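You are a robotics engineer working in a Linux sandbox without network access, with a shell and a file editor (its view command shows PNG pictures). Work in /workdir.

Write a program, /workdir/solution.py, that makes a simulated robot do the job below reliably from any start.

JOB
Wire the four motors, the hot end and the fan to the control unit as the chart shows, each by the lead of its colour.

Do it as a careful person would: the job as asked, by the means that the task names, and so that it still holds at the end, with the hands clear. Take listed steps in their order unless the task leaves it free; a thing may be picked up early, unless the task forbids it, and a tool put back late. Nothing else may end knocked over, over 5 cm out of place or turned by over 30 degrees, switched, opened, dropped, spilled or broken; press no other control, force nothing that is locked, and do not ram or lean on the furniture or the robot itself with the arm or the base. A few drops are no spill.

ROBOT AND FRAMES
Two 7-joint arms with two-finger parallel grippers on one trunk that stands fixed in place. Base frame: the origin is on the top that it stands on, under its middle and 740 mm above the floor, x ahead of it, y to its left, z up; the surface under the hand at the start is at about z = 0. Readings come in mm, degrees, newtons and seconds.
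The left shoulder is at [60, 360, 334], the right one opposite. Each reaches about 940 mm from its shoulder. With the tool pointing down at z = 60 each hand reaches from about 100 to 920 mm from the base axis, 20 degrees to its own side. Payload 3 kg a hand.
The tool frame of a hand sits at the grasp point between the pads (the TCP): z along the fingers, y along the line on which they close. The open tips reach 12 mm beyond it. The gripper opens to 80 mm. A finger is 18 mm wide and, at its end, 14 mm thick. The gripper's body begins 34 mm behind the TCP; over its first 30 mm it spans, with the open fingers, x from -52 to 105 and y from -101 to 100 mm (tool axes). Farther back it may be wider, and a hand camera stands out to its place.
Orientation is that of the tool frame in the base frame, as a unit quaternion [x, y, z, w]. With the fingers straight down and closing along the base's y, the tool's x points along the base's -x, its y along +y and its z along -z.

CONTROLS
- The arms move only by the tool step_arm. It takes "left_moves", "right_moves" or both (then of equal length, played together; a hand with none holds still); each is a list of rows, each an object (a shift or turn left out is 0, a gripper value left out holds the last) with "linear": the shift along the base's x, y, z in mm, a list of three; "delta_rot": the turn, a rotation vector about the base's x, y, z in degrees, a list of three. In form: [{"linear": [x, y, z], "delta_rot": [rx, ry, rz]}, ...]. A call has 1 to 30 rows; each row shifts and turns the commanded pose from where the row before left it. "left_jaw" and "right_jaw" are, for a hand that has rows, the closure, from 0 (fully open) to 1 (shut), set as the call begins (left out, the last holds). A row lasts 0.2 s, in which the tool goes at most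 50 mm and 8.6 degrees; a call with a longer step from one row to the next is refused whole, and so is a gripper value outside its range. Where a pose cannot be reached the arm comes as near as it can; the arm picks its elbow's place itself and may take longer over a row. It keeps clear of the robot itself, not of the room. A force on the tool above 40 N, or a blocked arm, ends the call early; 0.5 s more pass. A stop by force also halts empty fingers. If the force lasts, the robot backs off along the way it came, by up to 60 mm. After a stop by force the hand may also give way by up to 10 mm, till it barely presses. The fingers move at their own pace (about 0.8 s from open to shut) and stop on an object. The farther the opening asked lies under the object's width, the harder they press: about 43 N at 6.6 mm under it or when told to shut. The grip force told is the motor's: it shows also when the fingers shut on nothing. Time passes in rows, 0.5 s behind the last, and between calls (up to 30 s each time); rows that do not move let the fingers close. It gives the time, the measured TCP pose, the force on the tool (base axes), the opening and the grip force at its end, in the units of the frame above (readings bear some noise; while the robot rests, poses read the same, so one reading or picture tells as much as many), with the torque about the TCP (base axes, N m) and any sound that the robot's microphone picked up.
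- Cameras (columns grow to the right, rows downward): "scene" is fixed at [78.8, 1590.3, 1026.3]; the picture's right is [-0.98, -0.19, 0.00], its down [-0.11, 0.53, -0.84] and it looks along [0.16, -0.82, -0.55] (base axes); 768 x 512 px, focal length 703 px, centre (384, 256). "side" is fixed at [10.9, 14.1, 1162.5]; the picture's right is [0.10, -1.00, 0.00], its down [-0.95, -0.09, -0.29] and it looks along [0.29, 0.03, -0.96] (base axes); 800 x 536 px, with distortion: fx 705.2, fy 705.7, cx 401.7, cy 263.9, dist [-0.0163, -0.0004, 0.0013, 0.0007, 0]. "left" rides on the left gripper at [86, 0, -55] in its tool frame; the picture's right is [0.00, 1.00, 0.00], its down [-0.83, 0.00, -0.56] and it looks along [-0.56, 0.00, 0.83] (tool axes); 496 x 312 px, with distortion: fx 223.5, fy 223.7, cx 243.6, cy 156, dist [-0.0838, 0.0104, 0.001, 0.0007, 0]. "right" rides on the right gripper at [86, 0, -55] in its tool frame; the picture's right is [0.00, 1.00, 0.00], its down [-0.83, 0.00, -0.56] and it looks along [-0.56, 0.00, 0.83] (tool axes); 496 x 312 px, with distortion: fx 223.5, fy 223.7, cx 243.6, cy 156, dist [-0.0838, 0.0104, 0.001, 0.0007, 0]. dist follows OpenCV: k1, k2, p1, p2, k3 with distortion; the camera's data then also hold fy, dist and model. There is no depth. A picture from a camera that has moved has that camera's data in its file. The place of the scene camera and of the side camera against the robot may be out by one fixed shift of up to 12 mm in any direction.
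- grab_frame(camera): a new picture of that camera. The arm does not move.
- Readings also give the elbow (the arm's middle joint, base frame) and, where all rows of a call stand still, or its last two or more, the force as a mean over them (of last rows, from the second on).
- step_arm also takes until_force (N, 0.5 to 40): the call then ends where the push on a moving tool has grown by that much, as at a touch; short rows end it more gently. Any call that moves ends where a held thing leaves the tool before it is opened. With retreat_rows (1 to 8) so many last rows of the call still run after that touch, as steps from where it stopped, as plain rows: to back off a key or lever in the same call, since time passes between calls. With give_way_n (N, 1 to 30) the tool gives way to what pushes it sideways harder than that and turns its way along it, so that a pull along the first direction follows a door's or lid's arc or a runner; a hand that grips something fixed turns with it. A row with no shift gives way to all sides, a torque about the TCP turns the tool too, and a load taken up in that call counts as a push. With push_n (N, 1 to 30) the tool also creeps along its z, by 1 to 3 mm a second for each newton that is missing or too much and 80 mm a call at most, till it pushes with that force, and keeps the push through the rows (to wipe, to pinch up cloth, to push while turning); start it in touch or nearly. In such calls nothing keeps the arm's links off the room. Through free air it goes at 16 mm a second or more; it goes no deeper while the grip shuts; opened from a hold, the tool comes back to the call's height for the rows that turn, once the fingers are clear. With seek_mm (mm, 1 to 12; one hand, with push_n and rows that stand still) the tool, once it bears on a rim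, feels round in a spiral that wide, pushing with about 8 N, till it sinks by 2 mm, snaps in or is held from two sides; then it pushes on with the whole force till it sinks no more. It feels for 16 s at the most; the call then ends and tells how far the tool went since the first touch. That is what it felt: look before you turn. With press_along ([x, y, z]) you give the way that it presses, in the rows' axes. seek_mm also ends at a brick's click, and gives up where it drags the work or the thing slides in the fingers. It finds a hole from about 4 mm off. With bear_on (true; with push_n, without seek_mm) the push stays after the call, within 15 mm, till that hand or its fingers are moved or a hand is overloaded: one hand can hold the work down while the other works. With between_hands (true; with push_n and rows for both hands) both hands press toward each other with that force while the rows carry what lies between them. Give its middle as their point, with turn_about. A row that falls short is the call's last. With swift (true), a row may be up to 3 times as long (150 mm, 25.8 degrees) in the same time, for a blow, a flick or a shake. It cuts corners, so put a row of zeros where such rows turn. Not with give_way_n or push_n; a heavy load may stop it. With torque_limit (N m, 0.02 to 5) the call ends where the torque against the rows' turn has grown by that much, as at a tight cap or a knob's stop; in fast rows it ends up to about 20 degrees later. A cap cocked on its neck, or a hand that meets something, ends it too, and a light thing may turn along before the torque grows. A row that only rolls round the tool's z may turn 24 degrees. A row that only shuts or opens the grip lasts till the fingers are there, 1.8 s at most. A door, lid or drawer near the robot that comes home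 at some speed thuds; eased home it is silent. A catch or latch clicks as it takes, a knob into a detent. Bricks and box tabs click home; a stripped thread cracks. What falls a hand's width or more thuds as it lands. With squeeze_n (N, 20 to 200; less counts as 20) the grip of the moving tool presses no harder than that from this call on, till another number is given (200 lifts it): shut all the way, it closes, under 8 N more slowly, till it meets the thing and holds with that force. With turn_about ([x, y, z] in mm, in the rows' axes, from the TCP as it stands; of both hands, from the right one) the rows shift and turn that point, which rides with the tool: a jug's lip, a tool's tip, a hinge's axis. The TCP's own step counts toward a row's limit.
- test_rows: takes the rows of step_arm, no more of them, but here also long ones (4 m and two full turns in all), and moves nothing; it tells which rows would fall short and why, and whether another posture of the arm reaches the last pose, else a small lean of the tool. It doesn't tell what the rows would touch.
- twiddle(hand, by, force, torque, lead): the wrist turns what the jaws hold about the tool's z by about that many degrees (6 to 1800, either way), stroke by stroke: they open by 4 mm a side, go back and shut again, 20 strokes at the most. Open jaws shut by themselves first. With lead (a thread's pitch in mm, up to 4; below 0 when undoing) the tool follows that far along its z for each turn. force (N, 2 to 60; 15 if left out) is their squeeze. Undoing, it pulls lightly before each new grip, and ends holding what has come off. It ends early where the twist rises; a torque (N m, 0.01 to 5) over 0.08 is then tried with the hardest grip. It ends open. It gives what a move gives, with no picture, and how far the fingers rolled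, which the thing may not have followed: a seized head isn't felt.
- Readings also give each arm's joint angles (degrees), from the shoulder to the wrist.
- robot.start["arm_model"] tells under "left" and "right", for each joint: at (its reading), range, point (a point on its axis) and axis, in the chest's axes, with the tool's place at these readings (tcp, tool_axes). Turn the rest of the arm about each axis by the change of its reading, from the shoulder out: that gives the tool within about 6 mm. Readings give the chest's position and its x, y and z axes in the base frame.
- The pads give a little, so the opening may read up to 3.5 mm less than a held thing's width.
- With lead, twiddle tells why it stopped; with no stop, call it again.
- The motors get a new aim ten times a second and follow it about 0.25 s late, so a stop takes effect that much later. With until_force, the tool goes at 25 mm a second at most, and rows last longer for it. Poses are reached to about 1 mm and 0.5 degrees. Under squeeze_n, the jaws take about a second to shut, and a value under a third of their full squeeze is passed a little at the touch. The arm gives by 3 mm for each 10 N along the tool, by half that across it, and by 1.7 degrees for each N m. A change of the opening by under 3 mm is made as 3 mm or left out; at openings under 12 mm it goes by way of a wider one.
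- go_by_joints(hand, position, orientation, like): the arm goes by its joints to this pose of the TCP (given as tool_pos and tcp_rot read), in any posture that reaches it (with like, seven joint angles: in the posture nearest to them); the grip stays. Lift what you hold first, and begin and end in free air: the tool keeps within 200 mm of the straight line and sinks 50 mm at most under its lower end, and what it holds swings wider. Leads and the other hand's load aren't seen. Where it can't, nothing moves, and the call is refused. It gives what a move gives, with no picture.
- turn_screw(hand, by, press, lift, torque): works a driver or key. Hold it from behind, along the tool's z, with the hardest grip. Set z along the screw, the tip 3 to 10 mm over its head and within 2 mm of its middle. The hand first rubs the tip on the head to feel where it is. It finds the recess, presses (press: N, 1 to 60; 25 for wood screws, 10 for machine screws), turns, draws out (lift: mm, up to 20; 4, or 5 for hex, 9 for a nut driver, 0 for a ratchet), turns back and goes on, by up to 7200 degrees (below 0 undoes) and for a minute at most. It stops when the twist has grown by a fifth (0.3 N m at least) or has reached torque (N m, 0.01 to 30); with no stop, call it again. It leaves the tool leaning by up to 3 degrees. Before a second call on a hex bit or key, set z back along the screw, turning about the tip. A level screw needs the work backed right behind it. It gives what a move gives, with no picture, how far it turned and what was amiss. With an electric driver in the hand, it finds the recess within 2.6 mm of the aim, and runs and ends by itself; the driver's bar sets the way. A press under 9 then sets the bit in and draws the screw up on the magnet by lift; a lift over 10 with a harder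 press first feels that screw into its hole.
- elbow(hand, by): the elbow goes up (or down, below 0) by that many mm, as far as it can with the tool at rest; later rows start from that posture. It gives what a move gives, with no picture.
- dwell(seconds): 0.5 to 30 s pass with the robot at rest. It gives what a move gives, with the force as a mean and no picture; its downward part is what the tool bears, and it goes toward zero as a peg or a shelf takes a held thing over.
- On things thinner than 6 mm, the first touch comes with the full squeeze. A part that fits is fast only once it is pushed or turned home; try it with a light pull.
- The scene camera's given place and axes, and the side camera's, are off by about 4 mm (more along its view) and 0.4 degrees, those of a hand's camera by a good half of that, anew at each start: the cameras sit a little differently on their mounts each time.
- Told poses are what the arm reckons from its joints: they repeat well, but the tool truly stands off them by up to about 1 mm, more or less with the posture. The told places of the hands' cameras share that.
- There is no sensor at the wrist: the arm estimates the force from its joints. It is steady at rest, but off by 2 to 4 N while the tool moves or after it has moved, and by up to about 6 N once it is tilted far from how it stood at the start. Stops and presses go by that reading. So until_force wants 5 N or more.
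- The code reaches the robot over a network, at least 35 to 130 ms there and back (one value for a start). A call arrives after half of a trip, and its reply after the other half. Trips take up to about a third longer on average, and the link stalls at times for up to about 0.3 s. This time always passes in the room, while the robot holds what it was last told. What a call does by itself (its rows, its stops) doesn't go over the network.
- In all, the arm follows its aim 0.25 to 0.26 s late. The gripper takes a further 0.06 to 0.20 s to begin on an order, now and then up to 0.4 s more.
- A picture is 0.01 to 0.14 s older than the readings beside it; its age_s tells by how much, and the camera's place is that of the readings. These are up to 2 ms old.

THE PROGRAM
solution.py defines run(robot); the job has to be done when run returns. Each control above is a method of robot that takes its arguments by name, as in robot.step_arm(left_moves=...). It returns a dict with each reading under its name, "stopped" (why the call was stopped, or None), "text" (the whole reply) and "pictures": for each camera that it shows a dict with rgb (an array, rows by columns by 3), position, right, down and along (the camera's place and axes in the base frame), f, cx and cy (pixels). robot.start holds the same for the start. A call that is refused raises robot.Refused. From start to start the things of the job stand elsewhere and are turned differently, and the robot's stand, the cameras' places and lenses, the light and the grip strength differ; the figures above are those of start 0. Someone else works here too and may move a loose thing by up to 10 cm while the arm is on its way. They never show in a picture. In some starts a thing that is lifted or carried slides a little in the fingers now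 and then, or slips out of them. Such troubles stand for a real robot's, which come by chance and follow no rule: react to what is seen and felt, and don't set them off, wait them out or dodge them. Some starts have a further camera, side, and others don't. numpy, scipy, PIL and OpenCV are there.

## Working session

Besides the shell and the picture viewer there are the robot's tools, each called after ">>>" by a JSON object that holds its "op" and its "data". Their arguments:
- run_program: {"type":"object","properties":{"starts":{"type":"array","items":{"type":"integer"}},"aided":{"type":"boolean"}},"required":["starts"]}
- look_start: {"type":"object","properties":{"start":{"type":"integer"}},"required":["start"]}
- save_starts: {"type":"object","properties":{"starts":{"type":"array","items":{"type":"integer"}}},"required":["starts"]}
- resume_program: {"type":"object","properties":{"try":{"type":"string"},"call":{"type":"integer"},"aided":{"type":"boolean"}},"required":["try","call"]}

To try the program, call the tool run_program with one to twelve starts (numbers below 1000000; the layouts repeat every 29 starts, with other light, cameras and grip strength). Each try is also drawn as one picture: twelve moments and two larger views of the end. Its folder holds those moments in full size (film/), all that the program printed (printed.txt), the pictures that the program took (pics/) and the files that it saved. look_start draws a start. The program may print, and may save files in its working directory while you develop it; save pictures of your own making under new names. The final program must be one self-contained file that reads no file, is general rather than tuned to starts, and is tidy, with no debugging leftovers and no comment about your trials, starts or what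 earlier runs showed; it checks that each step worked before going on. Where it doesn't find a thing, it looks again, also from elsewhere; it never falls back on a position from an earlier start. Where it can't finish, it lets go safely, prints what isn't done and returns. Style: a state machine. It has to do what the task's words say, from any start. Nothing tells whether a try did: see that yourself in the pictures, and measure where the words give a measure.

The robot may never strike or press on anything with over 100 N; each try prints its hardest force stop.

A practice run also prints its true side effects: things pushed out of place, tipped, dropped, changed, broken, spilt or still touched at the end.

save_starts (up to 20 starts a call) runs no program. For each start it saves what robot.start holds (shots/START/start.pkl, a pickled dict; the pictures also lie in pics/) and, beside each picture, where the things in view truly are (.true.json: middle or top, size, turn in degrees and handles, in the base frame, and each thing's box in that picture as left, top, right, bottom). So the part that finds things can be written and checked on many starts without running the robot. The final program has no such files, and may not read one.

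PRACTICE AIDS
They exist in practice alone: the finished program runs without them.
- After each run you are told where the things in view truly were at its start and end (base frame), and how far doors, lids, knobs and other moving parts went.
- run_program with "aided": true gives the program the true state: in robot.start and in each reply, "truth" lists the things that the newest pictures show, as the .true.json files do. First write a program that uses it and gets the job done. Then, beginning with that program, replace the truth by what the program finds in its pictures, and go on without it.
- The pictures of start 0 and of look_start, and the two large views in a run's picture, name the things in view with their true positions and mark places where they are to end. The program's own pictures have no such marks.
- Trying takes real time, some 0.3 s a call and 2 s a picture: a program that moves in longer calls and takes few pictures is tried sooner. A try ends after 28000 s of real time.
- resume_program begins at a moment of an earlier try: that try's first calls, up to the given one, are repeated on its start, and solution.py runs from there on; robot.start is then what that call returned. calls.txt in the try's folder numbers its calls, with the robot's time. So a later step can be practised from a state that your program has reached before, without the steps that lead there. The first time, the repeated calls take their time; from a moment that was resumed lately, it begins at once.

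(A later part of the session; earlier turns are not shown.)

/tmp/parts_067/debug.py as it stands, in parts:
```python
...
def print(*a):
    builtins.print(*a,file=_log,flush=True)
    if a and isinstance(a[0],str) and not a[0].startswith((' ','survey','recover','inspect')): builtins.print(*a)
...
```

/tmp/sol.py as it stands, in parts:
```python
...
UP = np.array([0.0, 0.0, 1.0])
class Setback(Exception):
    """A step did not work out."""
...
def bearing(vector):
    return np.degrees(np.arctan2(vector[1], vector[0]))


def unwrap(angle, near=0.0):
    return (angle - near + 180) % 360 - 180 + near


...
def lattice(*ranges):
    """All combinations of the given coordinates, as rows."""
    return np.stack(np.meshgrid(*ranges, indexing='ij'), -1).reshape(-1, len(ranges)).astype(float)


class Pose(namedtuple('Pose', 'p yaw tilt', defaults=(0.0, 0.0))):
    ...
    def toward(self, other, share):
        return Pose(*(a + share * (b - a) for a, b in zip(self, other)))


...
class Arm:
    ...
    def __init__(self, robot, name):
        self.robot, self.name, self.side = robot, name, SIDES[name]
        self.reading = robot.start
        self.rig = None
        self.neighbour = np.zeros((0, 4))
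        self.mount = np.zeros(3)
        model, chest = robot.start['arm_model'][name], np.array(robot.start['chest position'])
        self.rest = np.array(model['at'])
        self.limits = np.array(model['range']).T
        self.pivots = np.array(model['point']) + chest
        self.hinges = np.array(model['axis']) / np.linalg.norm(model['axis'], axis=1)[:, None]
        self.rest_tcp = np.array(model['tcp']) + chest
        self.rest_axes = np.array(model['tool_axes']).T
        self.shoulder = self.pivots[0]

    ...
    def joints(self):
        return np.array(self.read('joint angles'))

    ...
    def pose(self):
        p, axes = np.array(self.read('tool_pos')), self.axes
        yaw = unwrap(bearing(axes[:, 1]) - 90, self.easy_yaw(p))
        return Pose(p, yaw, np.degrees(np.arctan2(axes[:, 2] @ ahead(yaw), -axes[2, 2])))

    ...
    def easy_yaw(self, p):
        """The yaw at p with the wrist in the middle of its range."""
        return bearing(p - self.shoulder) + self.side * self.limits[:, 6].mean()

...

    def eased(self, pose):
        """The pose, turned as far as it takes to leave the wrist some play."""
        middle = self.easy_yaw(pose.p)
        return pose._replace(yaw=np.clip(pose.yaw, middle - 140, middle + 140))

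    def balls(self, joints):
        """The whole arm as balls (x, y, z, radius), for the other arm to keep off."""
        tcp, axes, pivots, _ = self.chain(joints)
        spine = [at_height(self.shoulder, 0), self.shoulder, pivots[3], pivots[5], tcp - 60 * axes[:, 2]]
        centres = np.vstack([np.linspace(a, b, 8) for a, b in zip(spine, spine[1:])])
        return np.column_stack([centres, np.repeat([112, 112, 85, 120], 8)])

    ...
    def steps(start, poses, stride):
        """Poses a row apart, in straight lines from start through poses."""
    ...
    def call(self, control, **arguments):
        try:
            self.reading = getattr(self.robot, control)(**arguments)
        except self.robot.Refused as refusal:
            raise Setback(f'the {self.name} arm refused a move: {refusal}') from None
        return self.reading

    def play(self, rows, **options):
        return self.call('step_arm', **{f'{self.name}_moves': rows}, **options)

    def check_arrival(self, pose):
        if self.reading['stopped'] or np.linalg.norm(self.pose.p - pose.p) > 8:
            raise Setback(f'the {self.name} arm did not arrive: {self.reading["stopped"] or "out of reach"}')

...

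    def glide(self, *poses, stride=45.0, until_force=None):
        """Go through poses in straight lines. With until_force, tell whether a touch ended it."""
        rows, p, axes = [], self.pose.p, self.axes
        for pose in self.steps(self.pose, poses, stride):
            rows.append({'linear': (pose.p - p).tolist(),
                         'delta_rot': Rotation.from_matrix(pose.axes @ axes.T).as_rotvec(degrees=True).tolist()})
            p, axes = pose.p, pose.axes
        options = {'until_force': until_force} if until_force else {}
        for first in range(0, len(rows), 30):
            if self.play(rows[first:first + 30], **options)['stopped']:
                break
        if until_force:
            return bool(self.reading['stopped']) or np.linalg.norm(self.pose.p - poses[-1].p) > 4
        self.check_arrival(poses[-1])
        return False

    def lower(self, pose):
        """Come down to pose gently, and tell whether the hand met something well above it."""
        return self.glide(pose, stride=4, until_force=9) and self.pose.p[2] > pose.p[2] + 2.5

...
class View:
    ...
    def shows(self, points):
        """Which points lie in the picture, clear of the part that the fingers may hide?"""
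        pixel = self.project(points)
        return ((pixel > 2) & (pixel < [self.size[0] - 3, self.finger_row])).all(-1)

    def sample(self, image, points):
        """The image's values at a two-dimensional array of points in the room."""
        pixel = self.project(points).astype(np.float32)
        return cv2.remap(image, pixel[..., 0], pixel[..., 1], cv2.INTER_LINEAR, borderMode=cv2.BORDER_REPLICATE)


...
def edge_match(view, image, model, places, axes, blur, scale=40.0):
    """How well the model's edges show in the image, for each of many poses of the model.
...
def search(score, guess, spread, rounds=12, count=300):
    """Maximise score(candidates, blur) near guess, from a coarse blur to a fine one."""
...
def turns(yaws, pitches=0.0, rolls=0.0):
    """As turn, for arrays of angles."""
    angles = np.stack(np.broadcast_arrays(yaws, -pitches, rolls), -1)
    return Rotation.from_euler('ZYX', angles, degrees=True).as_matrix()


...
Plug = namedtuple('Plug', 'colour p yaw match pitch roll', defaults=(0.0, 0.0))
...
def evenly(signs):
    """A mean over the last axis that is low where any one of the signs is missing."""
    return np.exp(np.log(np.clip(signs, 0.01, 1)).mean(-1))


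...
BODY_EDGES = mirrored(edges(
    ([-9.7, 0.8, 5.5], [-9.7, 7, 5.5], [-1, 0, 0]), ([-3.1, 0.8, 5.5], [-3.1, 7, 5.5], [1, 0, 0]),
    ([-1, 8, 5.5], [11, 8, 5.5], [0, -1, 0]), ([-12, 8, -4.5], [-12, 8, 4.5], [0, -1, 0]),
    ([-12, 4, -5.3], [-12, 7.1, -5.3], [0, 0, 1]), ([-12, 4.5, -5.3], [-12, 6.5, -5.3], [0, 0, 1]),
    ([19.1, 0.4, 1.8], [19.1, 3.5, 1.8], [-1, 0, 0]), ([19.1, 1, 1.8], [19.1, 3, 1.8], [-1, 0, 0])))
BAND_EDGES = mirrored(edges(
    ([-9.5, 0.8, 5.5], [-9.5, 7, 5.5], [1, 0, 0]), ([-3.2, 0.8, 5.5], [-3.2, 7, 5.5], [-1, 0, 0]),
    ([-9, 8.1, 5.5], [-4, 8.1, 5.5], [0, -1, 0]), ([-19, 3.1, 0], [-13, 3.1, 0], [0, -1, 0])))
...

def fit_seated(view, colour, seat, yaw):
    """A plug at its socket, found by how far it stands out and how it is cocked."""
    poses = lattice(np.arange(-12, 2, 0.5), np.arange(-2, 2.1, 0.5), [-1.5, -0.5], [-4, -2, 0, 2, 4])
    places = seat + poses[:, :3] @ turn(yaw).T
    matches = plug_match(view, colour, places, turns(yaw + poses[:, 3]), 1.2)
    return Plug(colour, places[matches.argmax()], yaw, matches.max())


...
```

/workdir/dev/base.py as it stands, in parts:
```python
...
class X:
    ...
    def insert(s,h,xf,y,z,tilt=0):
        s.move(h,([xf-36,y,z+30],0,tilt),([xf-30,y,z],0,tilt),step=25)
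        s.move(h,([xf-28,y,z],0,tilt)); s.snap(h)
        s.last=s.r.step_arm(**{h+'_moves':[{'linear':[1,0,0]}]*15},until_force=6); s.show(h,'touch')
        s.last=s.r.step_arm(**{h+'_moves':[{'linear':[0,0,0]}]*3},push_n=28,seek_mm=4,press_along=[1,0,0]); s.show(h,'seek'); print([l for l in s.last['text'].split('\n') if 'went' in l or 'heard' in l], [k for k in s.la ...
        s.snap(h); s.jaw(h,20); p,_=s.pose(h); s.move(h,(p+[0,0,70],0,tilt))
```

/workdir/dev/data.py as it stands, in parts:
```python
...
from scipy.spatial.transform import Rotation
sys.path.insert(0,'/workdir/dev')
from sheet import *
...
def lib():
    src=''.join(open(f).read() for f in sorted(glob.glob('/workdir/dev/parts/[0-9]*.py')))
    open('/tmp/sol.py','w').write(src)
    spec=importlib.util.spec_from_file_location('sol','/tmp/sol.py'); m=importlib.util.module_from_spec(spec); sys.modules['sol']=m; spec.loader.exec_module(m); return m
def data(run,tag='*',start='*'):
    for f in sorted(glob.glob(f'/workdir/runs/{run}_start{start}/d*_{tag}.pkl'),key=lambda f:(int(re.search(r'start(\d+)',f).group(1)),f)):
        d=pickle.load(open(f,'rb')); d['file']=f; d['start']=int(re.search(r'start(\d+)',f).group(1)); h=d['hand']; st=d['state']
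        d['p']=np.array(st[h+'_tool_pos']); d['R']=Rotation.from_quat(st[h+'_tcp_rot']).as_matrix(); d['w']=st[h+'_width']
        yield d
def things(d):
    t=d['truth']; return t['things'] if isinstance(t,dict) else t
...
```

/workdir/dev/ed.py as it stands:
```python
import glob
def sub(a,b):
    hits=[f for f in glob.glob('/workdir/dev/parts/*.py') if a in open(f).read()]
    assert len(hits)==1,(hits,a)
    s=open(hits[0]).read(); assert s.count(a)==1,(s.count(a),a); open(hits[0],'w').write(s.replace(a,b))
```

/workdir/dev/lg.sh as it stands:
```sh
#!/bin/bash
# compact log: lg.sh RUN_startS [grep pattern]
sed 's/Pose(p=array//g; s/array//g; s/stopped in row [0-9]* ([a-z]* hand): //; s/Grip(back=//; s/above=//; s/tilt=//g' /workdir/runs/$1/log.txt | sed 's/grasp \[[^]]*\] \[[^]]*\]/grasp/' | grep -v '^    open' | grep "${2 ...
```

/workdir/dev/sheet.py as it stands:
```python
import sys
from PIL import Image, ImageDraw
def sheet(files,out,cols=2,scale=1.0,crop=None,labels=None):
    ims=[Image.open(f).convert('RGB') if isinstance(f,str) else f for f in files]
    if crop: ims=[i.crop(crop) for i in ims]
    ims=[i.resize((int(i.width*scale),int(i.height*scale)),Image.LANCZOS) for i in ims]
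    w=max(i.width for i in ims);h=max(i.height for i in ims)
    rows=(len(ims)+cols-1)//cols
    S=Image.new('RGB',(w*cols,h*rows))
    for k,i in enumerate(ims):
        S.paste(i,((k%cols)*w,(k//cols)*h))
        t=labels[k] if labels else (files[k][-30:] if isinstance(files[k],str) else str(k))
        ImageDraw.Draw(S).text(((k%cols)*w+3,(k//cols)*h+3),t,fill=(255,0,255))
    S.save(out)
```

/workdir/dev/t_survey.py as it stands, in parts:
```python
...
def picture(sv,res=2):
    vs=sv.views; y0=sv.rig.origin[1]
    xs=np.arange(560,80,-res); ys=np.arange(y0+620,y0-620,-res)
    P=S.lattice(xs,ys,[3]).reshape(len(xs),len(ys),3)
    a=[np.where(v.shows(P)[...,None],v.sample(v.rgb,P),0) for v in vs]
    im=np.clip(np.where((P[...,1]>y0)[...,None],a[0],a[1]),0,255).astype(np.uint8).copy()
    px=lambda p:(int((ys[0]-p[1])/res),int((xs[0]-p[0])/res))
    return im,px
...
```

```bash
cd /workdir; dev/lg.sh 069_start511 . 200 | tail -18; cat dev/pv.py; ls runs/069_start511 | head -30; python3 - <<'E'
import sys; sys.path.insert(0,'dev')
from data import *
D=list(data('069'))
ims=[Image.fromarray(d['pic']['rgb']) for d in D if d['tag'] in('hangA','far','side')]
sheet(ims,'view/a.png',cols=3,labels=[d['tag'] for d in D if d['tag'] in('hangA','far','side')])
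print(D[-1]['state'])
E
```

```text
  options [(57, 'orange', 'r', 'device'), (259, 'green', 'l', 'device'), (270, 'blue', 'l', 'device'), (408, 'purple', 'r', 'device'), (428, 'yellow', 'r', 'device'), (560, 'red', 'l', 'device')]
  plan right orange device 57 (([ 431., -457.]), -90.0) 9, 10.3, 9, opening=26) [338.3   3.2   5.5]
  plug [ 434.2 -456.     5.9] [-88.  -1.   0.] 0.73
    grasp [ 433.6 -446.9   16.5] -88.6 8.0 F [-1.0, 0.0, 0.8] w 15.1  
  held [  7.4   0.1 -12.2] [-0.1  0.1 -0.4] [-1.  -8.9] 0.59 15.1 [-1.0, 0.3, 0.0]
    hangA [ 349.6 -251.9  659.9] -89.8 0.0 F [-0.5, -1.1, 0.2] w 15.1  
       [([350.0, -261.0, 648.0], -180.0, [640.0, 656.0]), ([353.0, -130.0, 337.0], -1.0, [316.0, 357.0])]
  joints [ 41.  -4.  -7. 146. 107.  70.  36.] [ 25. -33.  -2. 100.  -2. 112. 112.]
    far [376.6 -52.1 317.6] 80.3 -85.0 F [0.6, 2.7, -1.6] w 79.9  
       [([350.0, -261.0, 648.0], -180.0, [639.0, 656.0]), ([350.0, -172.0, 328.0], -1.0, [308.0, 348.0])]
    far [376.6 -52.1 317.6] 80.3 -85.0 F [0.6, 2.7, -1.6] w 79.9  
       [([350.0, -261.0, 648.0], -180.0, [639.0, 656.0]), ([350.0, -172.0, 328.0], -1.0, [308.0, 348.0])]
    far [376.6 -52.1 317.6] 80.3 -85.0 F [0.6, 2.7, -1.6] w 79.9  
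       [([350.0, -261.0, 648.0], -180.0, [639.0, 656.0]), ([350.0, -172.0, 328.0], -1.0, [308.0, 348.0])]
    far [376.6 -52.1 317.6] 80.3 -85.0 F [0.6, 2.7, -1.6] w 79.9  
       [([350.0, -261.0, 648.0], -180.0, [639.0, 656.0]), ([350.0, -172.0, 328.0], -1.0, [308.0, 348.0])]
    side [327.5 -64.4 316.3] -279.8 -85.0 F [2.1, 3.6, -1.4] w 79.9  
       [([350.0, -261.0, 648.0], -180.0, [639.0, 656.0]), ([350.0, -172.0, 328.0], -1.0, [308.0, 348.0])]
# raw pictures of a run: pv.py RUN_startS "i,j,k" [scale] [crop]
import sys,glob,pickle; sys.path.insert(0,'dev')
from sheet import *
fs=[glob.glob(f'runs/{sys.argv[1]}/d{i:03d}_*.pkl')[0] for i in eval(sys.argv[2])]
sc=float(sys.argv[3]) if len(sys.argv)>3 else 1; crop=eval(sys.argv[4]) if len(sys.argv)>4 else None
ims=[Image.fromarray(pickle.load(open(f,'rb'))['pic']['rgb']) for f in fs]
w=(crop[2]-crop[0] if crop else 496)*sc
sheet(ims,'view/a.png',cols=max(1,min(len(ims),int(1560//w))),scale=sc,crop=crop,labels=[f.split('/')[-1][:-4] for f in fs])
calls.txt
d000_survey.pkl
d001_survey.pkl
d002_high.pkl
d003_low.pkl
d004_held.pkl
d005_hangA.pkl
d006_far.pkl
d007_far.pkl
d008_far.pkl
d009_far.pkl
d010_side.pkl
film
film.png
log.txt
pics
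printed.txt
solution.py
{'stopped': None, 'text': "time_s: 60.3\nleft_tool_pos: [327.5, -64.4, 316.3]\nleft_tcp_rot: [-0.476, 0.563, -0.434, -0.518]\nleft_ft_force: [2.1, 3.6, -1.4]\nleft_wrist_torque: [-0.07, 0.08, -0.17]\nleft_width: 79.9\nleft_gripper_force: 0.1\nleft_joint angles: [44.0, -8.8, -3.0, 150.9, 112.4, 67.0, 34.8]\nleft_elbow: [87.1, 339.9, 659.1]\nright_tool_pos: [349.7, -251.8, 659.8]\nright_tcp_rot: [0.706, 0.708, 0.001, 0.001]\nright_ft_force: [-0.5, -1.2, 0.2]\nright_wrist_torque: [0.11, 0.02, 0.1]\nright_width: 15.1\nright_gripper_force: 30.8\nright_joint angles: [24.9, -33.0, -2.3, 100.5, -1.5, 112.3, 112.2]\nright_elbow: [-31.9, -406.1, 644.0]\nleft joints allow a turn about the tool's z of: [240.0, -80.0]\nchest position: [0.2, -0.0, 334.0]\nchest axes: [[1.0, 0.0, 0.0], [0.0, 1.0, 0.0], [0.0, 0.0, 1.0]]\nhead pan, tilt: [0.0, 62.0]", 'time_s': 60.3, 'left_tool_pos': [327.5, -64.4, 316.3], 'left_tcp_rot': [-0.476, 0.563, -0.434, -0.518], 'left_ft_force': [2.1, 3.6, -1.4], 'left_wrist_torque': [-0.07, 0.08, -0.17], 'left_width': 79.9, 'left_gripper_force': 0.1, 'left_joint angles': [44.0, -8.8, -3.0, 150.9, 112.4, 67.0, 34.8], 'left_elbow': [87.1, 339.9, 659.1], 'right_tool_pos': [349.7, -251.8, 659.8], 'right_tcp_rot': [0.706, 0.708, 0.001, 0.001], 'right_ft_force': [-0.5, -1.2, 0.2], 'right_wrist_torque': [0.11, 0.02, 0.1], 'right_width': 15.1, 'right_gripper_force': 30.8, 'right_joint angles': [24.9, -33.0, -2.3, 100.5, -1.5, 112.3, 112.2], 'right_elbow': [-31.9, -406.1, 644.0], "left joints allow a turn about the tool's z of": [240.0, -80.0], 'chest position': [0.2, -0.0, 334.0], 'chest axes': [[1.0, 0.0, 0.0], [0.0, 1.0, 0.0], [0.0, 0.0, 1.0]], 'head pan, tilt': [0.0, 62.0]}
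```

View /workdir/view/a.png

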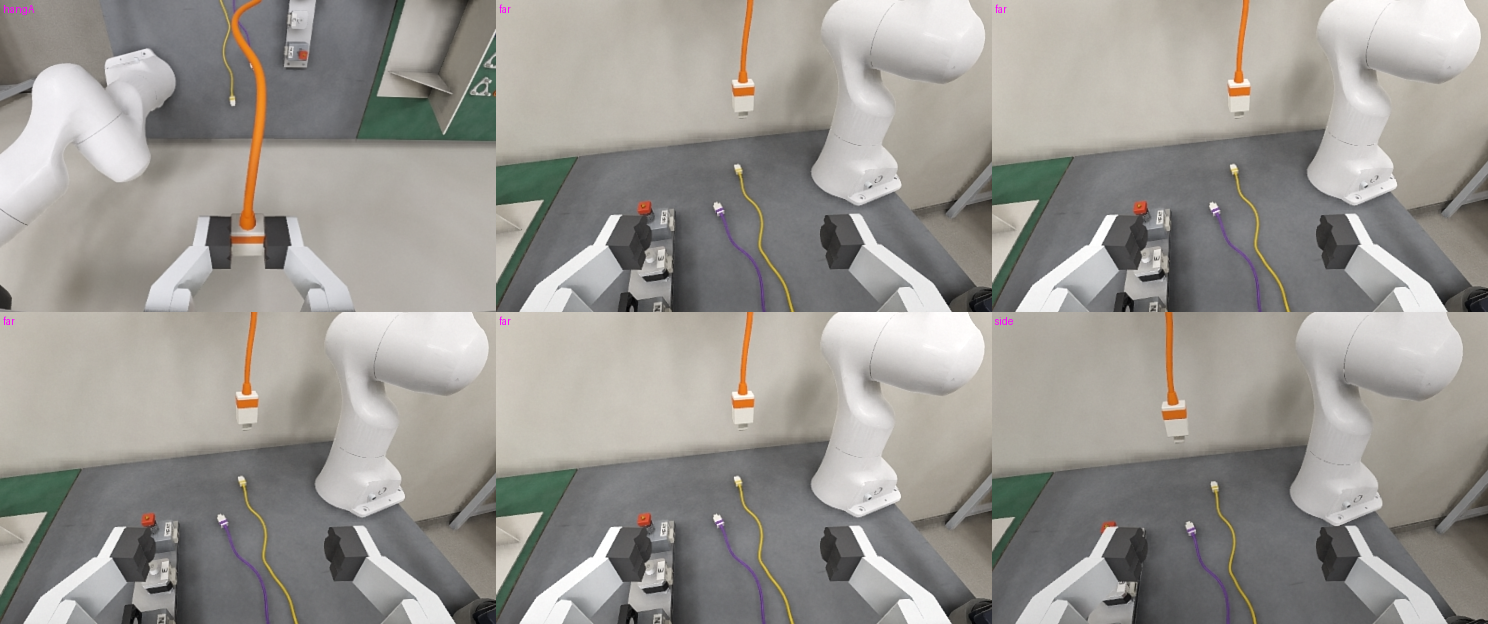

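```bash
cd /workdir; cp -r dev/parts /tmp/parts_068; cp -r dev/parts dev/parts_lay_backup; cat > /tmp/e.py <<'E'
import sys; sys.path.insert(0,'/workdir/dev')
from ed import sub
sub('''        self.rig = None
        self.neighbour = np.zeros((0, 4))
''','''        self.rig = self.partner = None
        self.neighbour = np.zeros((0, 4))
''')
sub('''        yaw = unwrap(bearing(axes[:, 1]) - 90, self.easy_yaw(p))
''','''        yaw = unwrap(bearing(axes[:, 1]) - 90, bearing(p - self.shoulder) + self.side * self.joints[6])
''')
sub('''    def eased(self, pose):
        """The pose, turned as far as it takes to leave the wrist some play."""
        middle = self.easy_yaw(pose.p)
        return pose._replace(yaw=np.clip(pose.yaw, middle - 140, middle + 140))

''','')
sub('''        try:
            self.reading = getattr(self.robot, control)(**arguments)
        except self.robot.Refused as refusal:
            raise Setback(f'the {self.name} arm refused a move: {refusal}') from None
        return self.reading
''','''        try:
            self.reading = self.partner.reading = getattr(self.robot, control)(**arguments)
        except self.robot.Refused as refusal:
            raise Setback(f'the {self.name} arm refused a move: {refusal}') from None
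        for arm in (self, self.partner):
            arm.neighbour = arm.partner.balls(arm.partner.joints)
        return self.reading
''')
sub('''    def glide(self, *poses, stride=45.0, until_force=None):
        """Go through poses in straight lines. With until_force, tell whether a touch ended it."""
        rows, p, axes = [], self.pose.p, self.axes
        for pose in self.steps(self.pose, poses, stride):
            rows.append({'linear': (pose.p - p).tolist(),
                         'delta_rot': Rotation.from_matrix(pose.axes @ axes.T).as_rotvec(degrees=True).tolist()})
            p, axes = pose.p, pose.axes
        options''','''    def rows(self, steps):
        """The rows that lead from where the tool is through these poses."""
        rows, p, axes = [], self.pose.p, self.axes
        for pose in steps:
            rows.append({'linear': (pose.p - p).tolist(),
                         'delta_rot': Rotation.from_matrix(pose.axes @ axes.T).as_rotvec(degrees=True).tolist()})
            p, axes = pose.p, pose.axes
        return rows

    def glide(self, *poses, stride=45.0, until_force=None):
        """Go through poses in straight lines. With until_force, tell whether a touch ended it."""
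        rows = self.rows(self.steps(self.pose, poses, stride))
        options''')
sub('''    def lower(self, pose):''','''    def glide_together(self, own, partners):
        """Go straight to one pose while the other hand goes straight to the other, in step."""
        goals = {self: own, self.partner: partners}
        count = min(max(len(arm.steps(arm.pose, [goal], 30)) for arm, goal in goals.items()), 30)
        self.call('step_arm', **{f'{arm.name}_moves': arm.rows(arm.pose.toward(goal, (k + 1) / count) for k in range(count))
                                 for arm, goal in goals.items()})
        for arm, goal in goals.items():
            arm.check_arrival(goal)

    def lower(self, pose):''')
sub('''def fit_seated(''','''def fan(radii, around):
    """A kernel that reaches these many pixels, within 65 degrees of a direction in the picture."""
    down, right = np.mgrid[-radii[1]:radii[1] + 1, -radii[1]:radii[1] + 1]
    reach = np.hypot(down, right)
    return ((reach >= radii[0]) & (reach <= radii[1]) & (abs(unwrap(bearing((right, down)) - around)) < 65)).astype(np.uint8)


def spot_hanging(views, plug):
    """A plug that hangs near this one: where all views show a lead's colour coming to a thick end."""
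    places = plug.p + lattice(*[np.arange(-110, 111, 2.5)] * 3).reshape(89 * 89, 89, 3)
    signs = []
    for view in views:
        blob = cv2.GaussianBlur(view.bands[plug.colour], (0, 0), 2.2)
        above = np.minimum(cv2.dilate(view.tints[plug.colour], fan((14, 20), -90)) / 0.2, 1)
        signs.append(view.sample(above * (blob - cv2.dilate(blob, fan((14, 22), 90))), places) * view.shows(places))
    match = evenly(np.stack(signs, -1))
    return plug._replace(p=places.reshape(-1, 3)[match.argmax()] - 6.4 * UP, match=float(match.max()))


def fit_hanging(views, plug):
    """Refine a hanging plug's pose. It may lean to a side as well, which the jaws will put right."""
    def score(poses, blur):
        places, axes = poses[:, :3], turns(poses[:, 3], poses[:, 4]) @ turns(poses[:, 5])
        doubt = np.square((poses[:, 3:] - [plug.yaw, -90, 0]) / 200).sum(1)
        return np.mean([0.65 * edge_match(view, view.bands[plug.colour], BAND_EDGES, places, axes, blur, scale=0.15)
                        + 0.35 * edge_match(view, view.rgb, BODY_EDGES, places, axes, blur) for view in views], 0) - doubt

    found, match = search(score, [*plug.p, plug.yaw, plug.pitch, 0], [3, 3, 2, 15, 15, 15], rounds=20, count=400)
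    return Plug(plug.colour, found[:3], found[3], match, found[4], found[5])


def fit_seated(''')
E
python3 /tmp/e.py; cat > /tmp/t.py <<'E'
import sys,time; sys.path.insert(0,'/workdir/dev')
from data import *
S=lib()
D=[d for d in data('069') if d['tag'] in('far','side')][-2:]
V=[view(S,d) for d in D]; t=time.time()
p=S.spot_hanging(V,S.Plug('orange',np.array([370,-150,300.]),80,1,-90)); print(p,time.time()-t)
print(S.fit_hanging(V,p),time.time()-t)
print([x for x in things(D[0]) if 'orange plug' in x['name']])
E
python3 /tmp/t.py
```

```text
Plug(colour='orange', p=array([ 260. , -260. ,  378.6]), yaw=80, match=nan, pitch=-90, roll=0.0) 0.3447387218475342
Plug(colour='orange', p=array([ 232.  , -279.46,  372.68]), yaw=np.float64(84.8059351841914), match=0.06491569049343013, pitch=np.float64(-86.24308858686486), roll=np.float64(5.8341636857298065)) 0.6503391265869141
[{'name': 'orange plug', 'centre': [350.0, -261.0, 648.0], 'size': [16.0, 11.0, 40.0], 'yaw': -180.0, 'tilt': 82, 'foot_top_z': [639.0, 656.0]}, {'name': 'orange plug', 'centre': [350.0, -172.0, 328.0], 'size': [16.0, 11.0, 40.0], 'yaw': -1.0, 'tilt': 1, 'foot_top_z': [308.0, 348.0]}]/tmp/sol.py:642: RuntimeWarning: overflow encountered in divide
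  above = np.minimum(cv2.dilate(view.tints[plug.colour], fan((14, 20), -90)) / 0.2, 1)
/tmp/sol.py:643: RuntimeWarning: invalid value encountered in multiply
  signs.append(view.sample(above * (blob - cv2.dilate(blob, fan((14, 22), 90))), places) * view.shows(places))
```

```bash
cd /workdir; cat > /tmp/e.py <<'E'
import sys; sys.path.insert(0,'/workdir/dev')
from ed import sub
sub('''def fan(radii, around):
    """A kernel that reaches these many pixels, within 65 degrees of a direction in the picture."""
    down, right = np.mgrid[-radii[1]:radii[1] + 1, -radii[1]:radii[1] + 1]
    reach = np.hypot(down, right)
    return ((reach >= radii[0]) & (reach <= radii[1]) & (abs(unwrap(bearing((right, down)) - around)) < 65)).astype(np.uint8)
''','''def most_beyond(image, sense):
    """For each pixel, the image's highest value in an arc a little below (1) or above (-1) it."""
    down, right = np.mgrid[-21:22, -21:22]
    reach = np.hypot(down, right)
    arc = (reach > 14) & (reach < 21.5) & (sense * down > 0.42 * reach)
    return cv2.dilate(image, arc.astype(np.uint8), borderValue=0)
''')
sub('''        above = np.minimum(cv2.dilate(view.tints[plug.colour], fan((14, 20), -90)) / 0.2, 1)
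        signs.append(view.sample(above * (blob - cv2.dilate(blob, fan((14, 22), 90))), places) * view.shows(places))
''','''        ends = (blob - most_beyond(blob, 1)) * np.minimum(most_beyond(view.tints[plug.colour], -1) / 0.2, 1)
        signs.append(view.sample(ends, places) * view.shows(places))
''')
E
python3 /tmp/e.py; python3 /tmp/t.py
```

```text
Plug(colour='orange', p=array([ 352.5, -167.5,  328.6]), yaw=80, match=0.6125509738922119, pitch=-90, roll=0.0) 0.28329944610595703
Plug(colour='orange', p=array([ 351.76, -174.91,  329.26]), yaw=np.float64(88.74553032463949), match=0.7354559164662906, pitch=np.float64(-96.18978338225794), roll=np.float64(0.4748589177161232)) 0.5666019916534424
[{'name': 'orange plug', 'centre': [350.0, -261.0, 648.0], 'size': [16.0, 11.0, 40.0], 'yaw': -180.0, 'tilt': 82, 'foot_top_z': [639.0, 656.0]}, {'name': 'orange plug', 'centre': [350.0, -172.0, 328.0], 'size': [16.0, 11.0, 40.0], 'yaw': -1.0, 'tilt': 1, 'foot_top_z': [308.0, 348.0]}]
```

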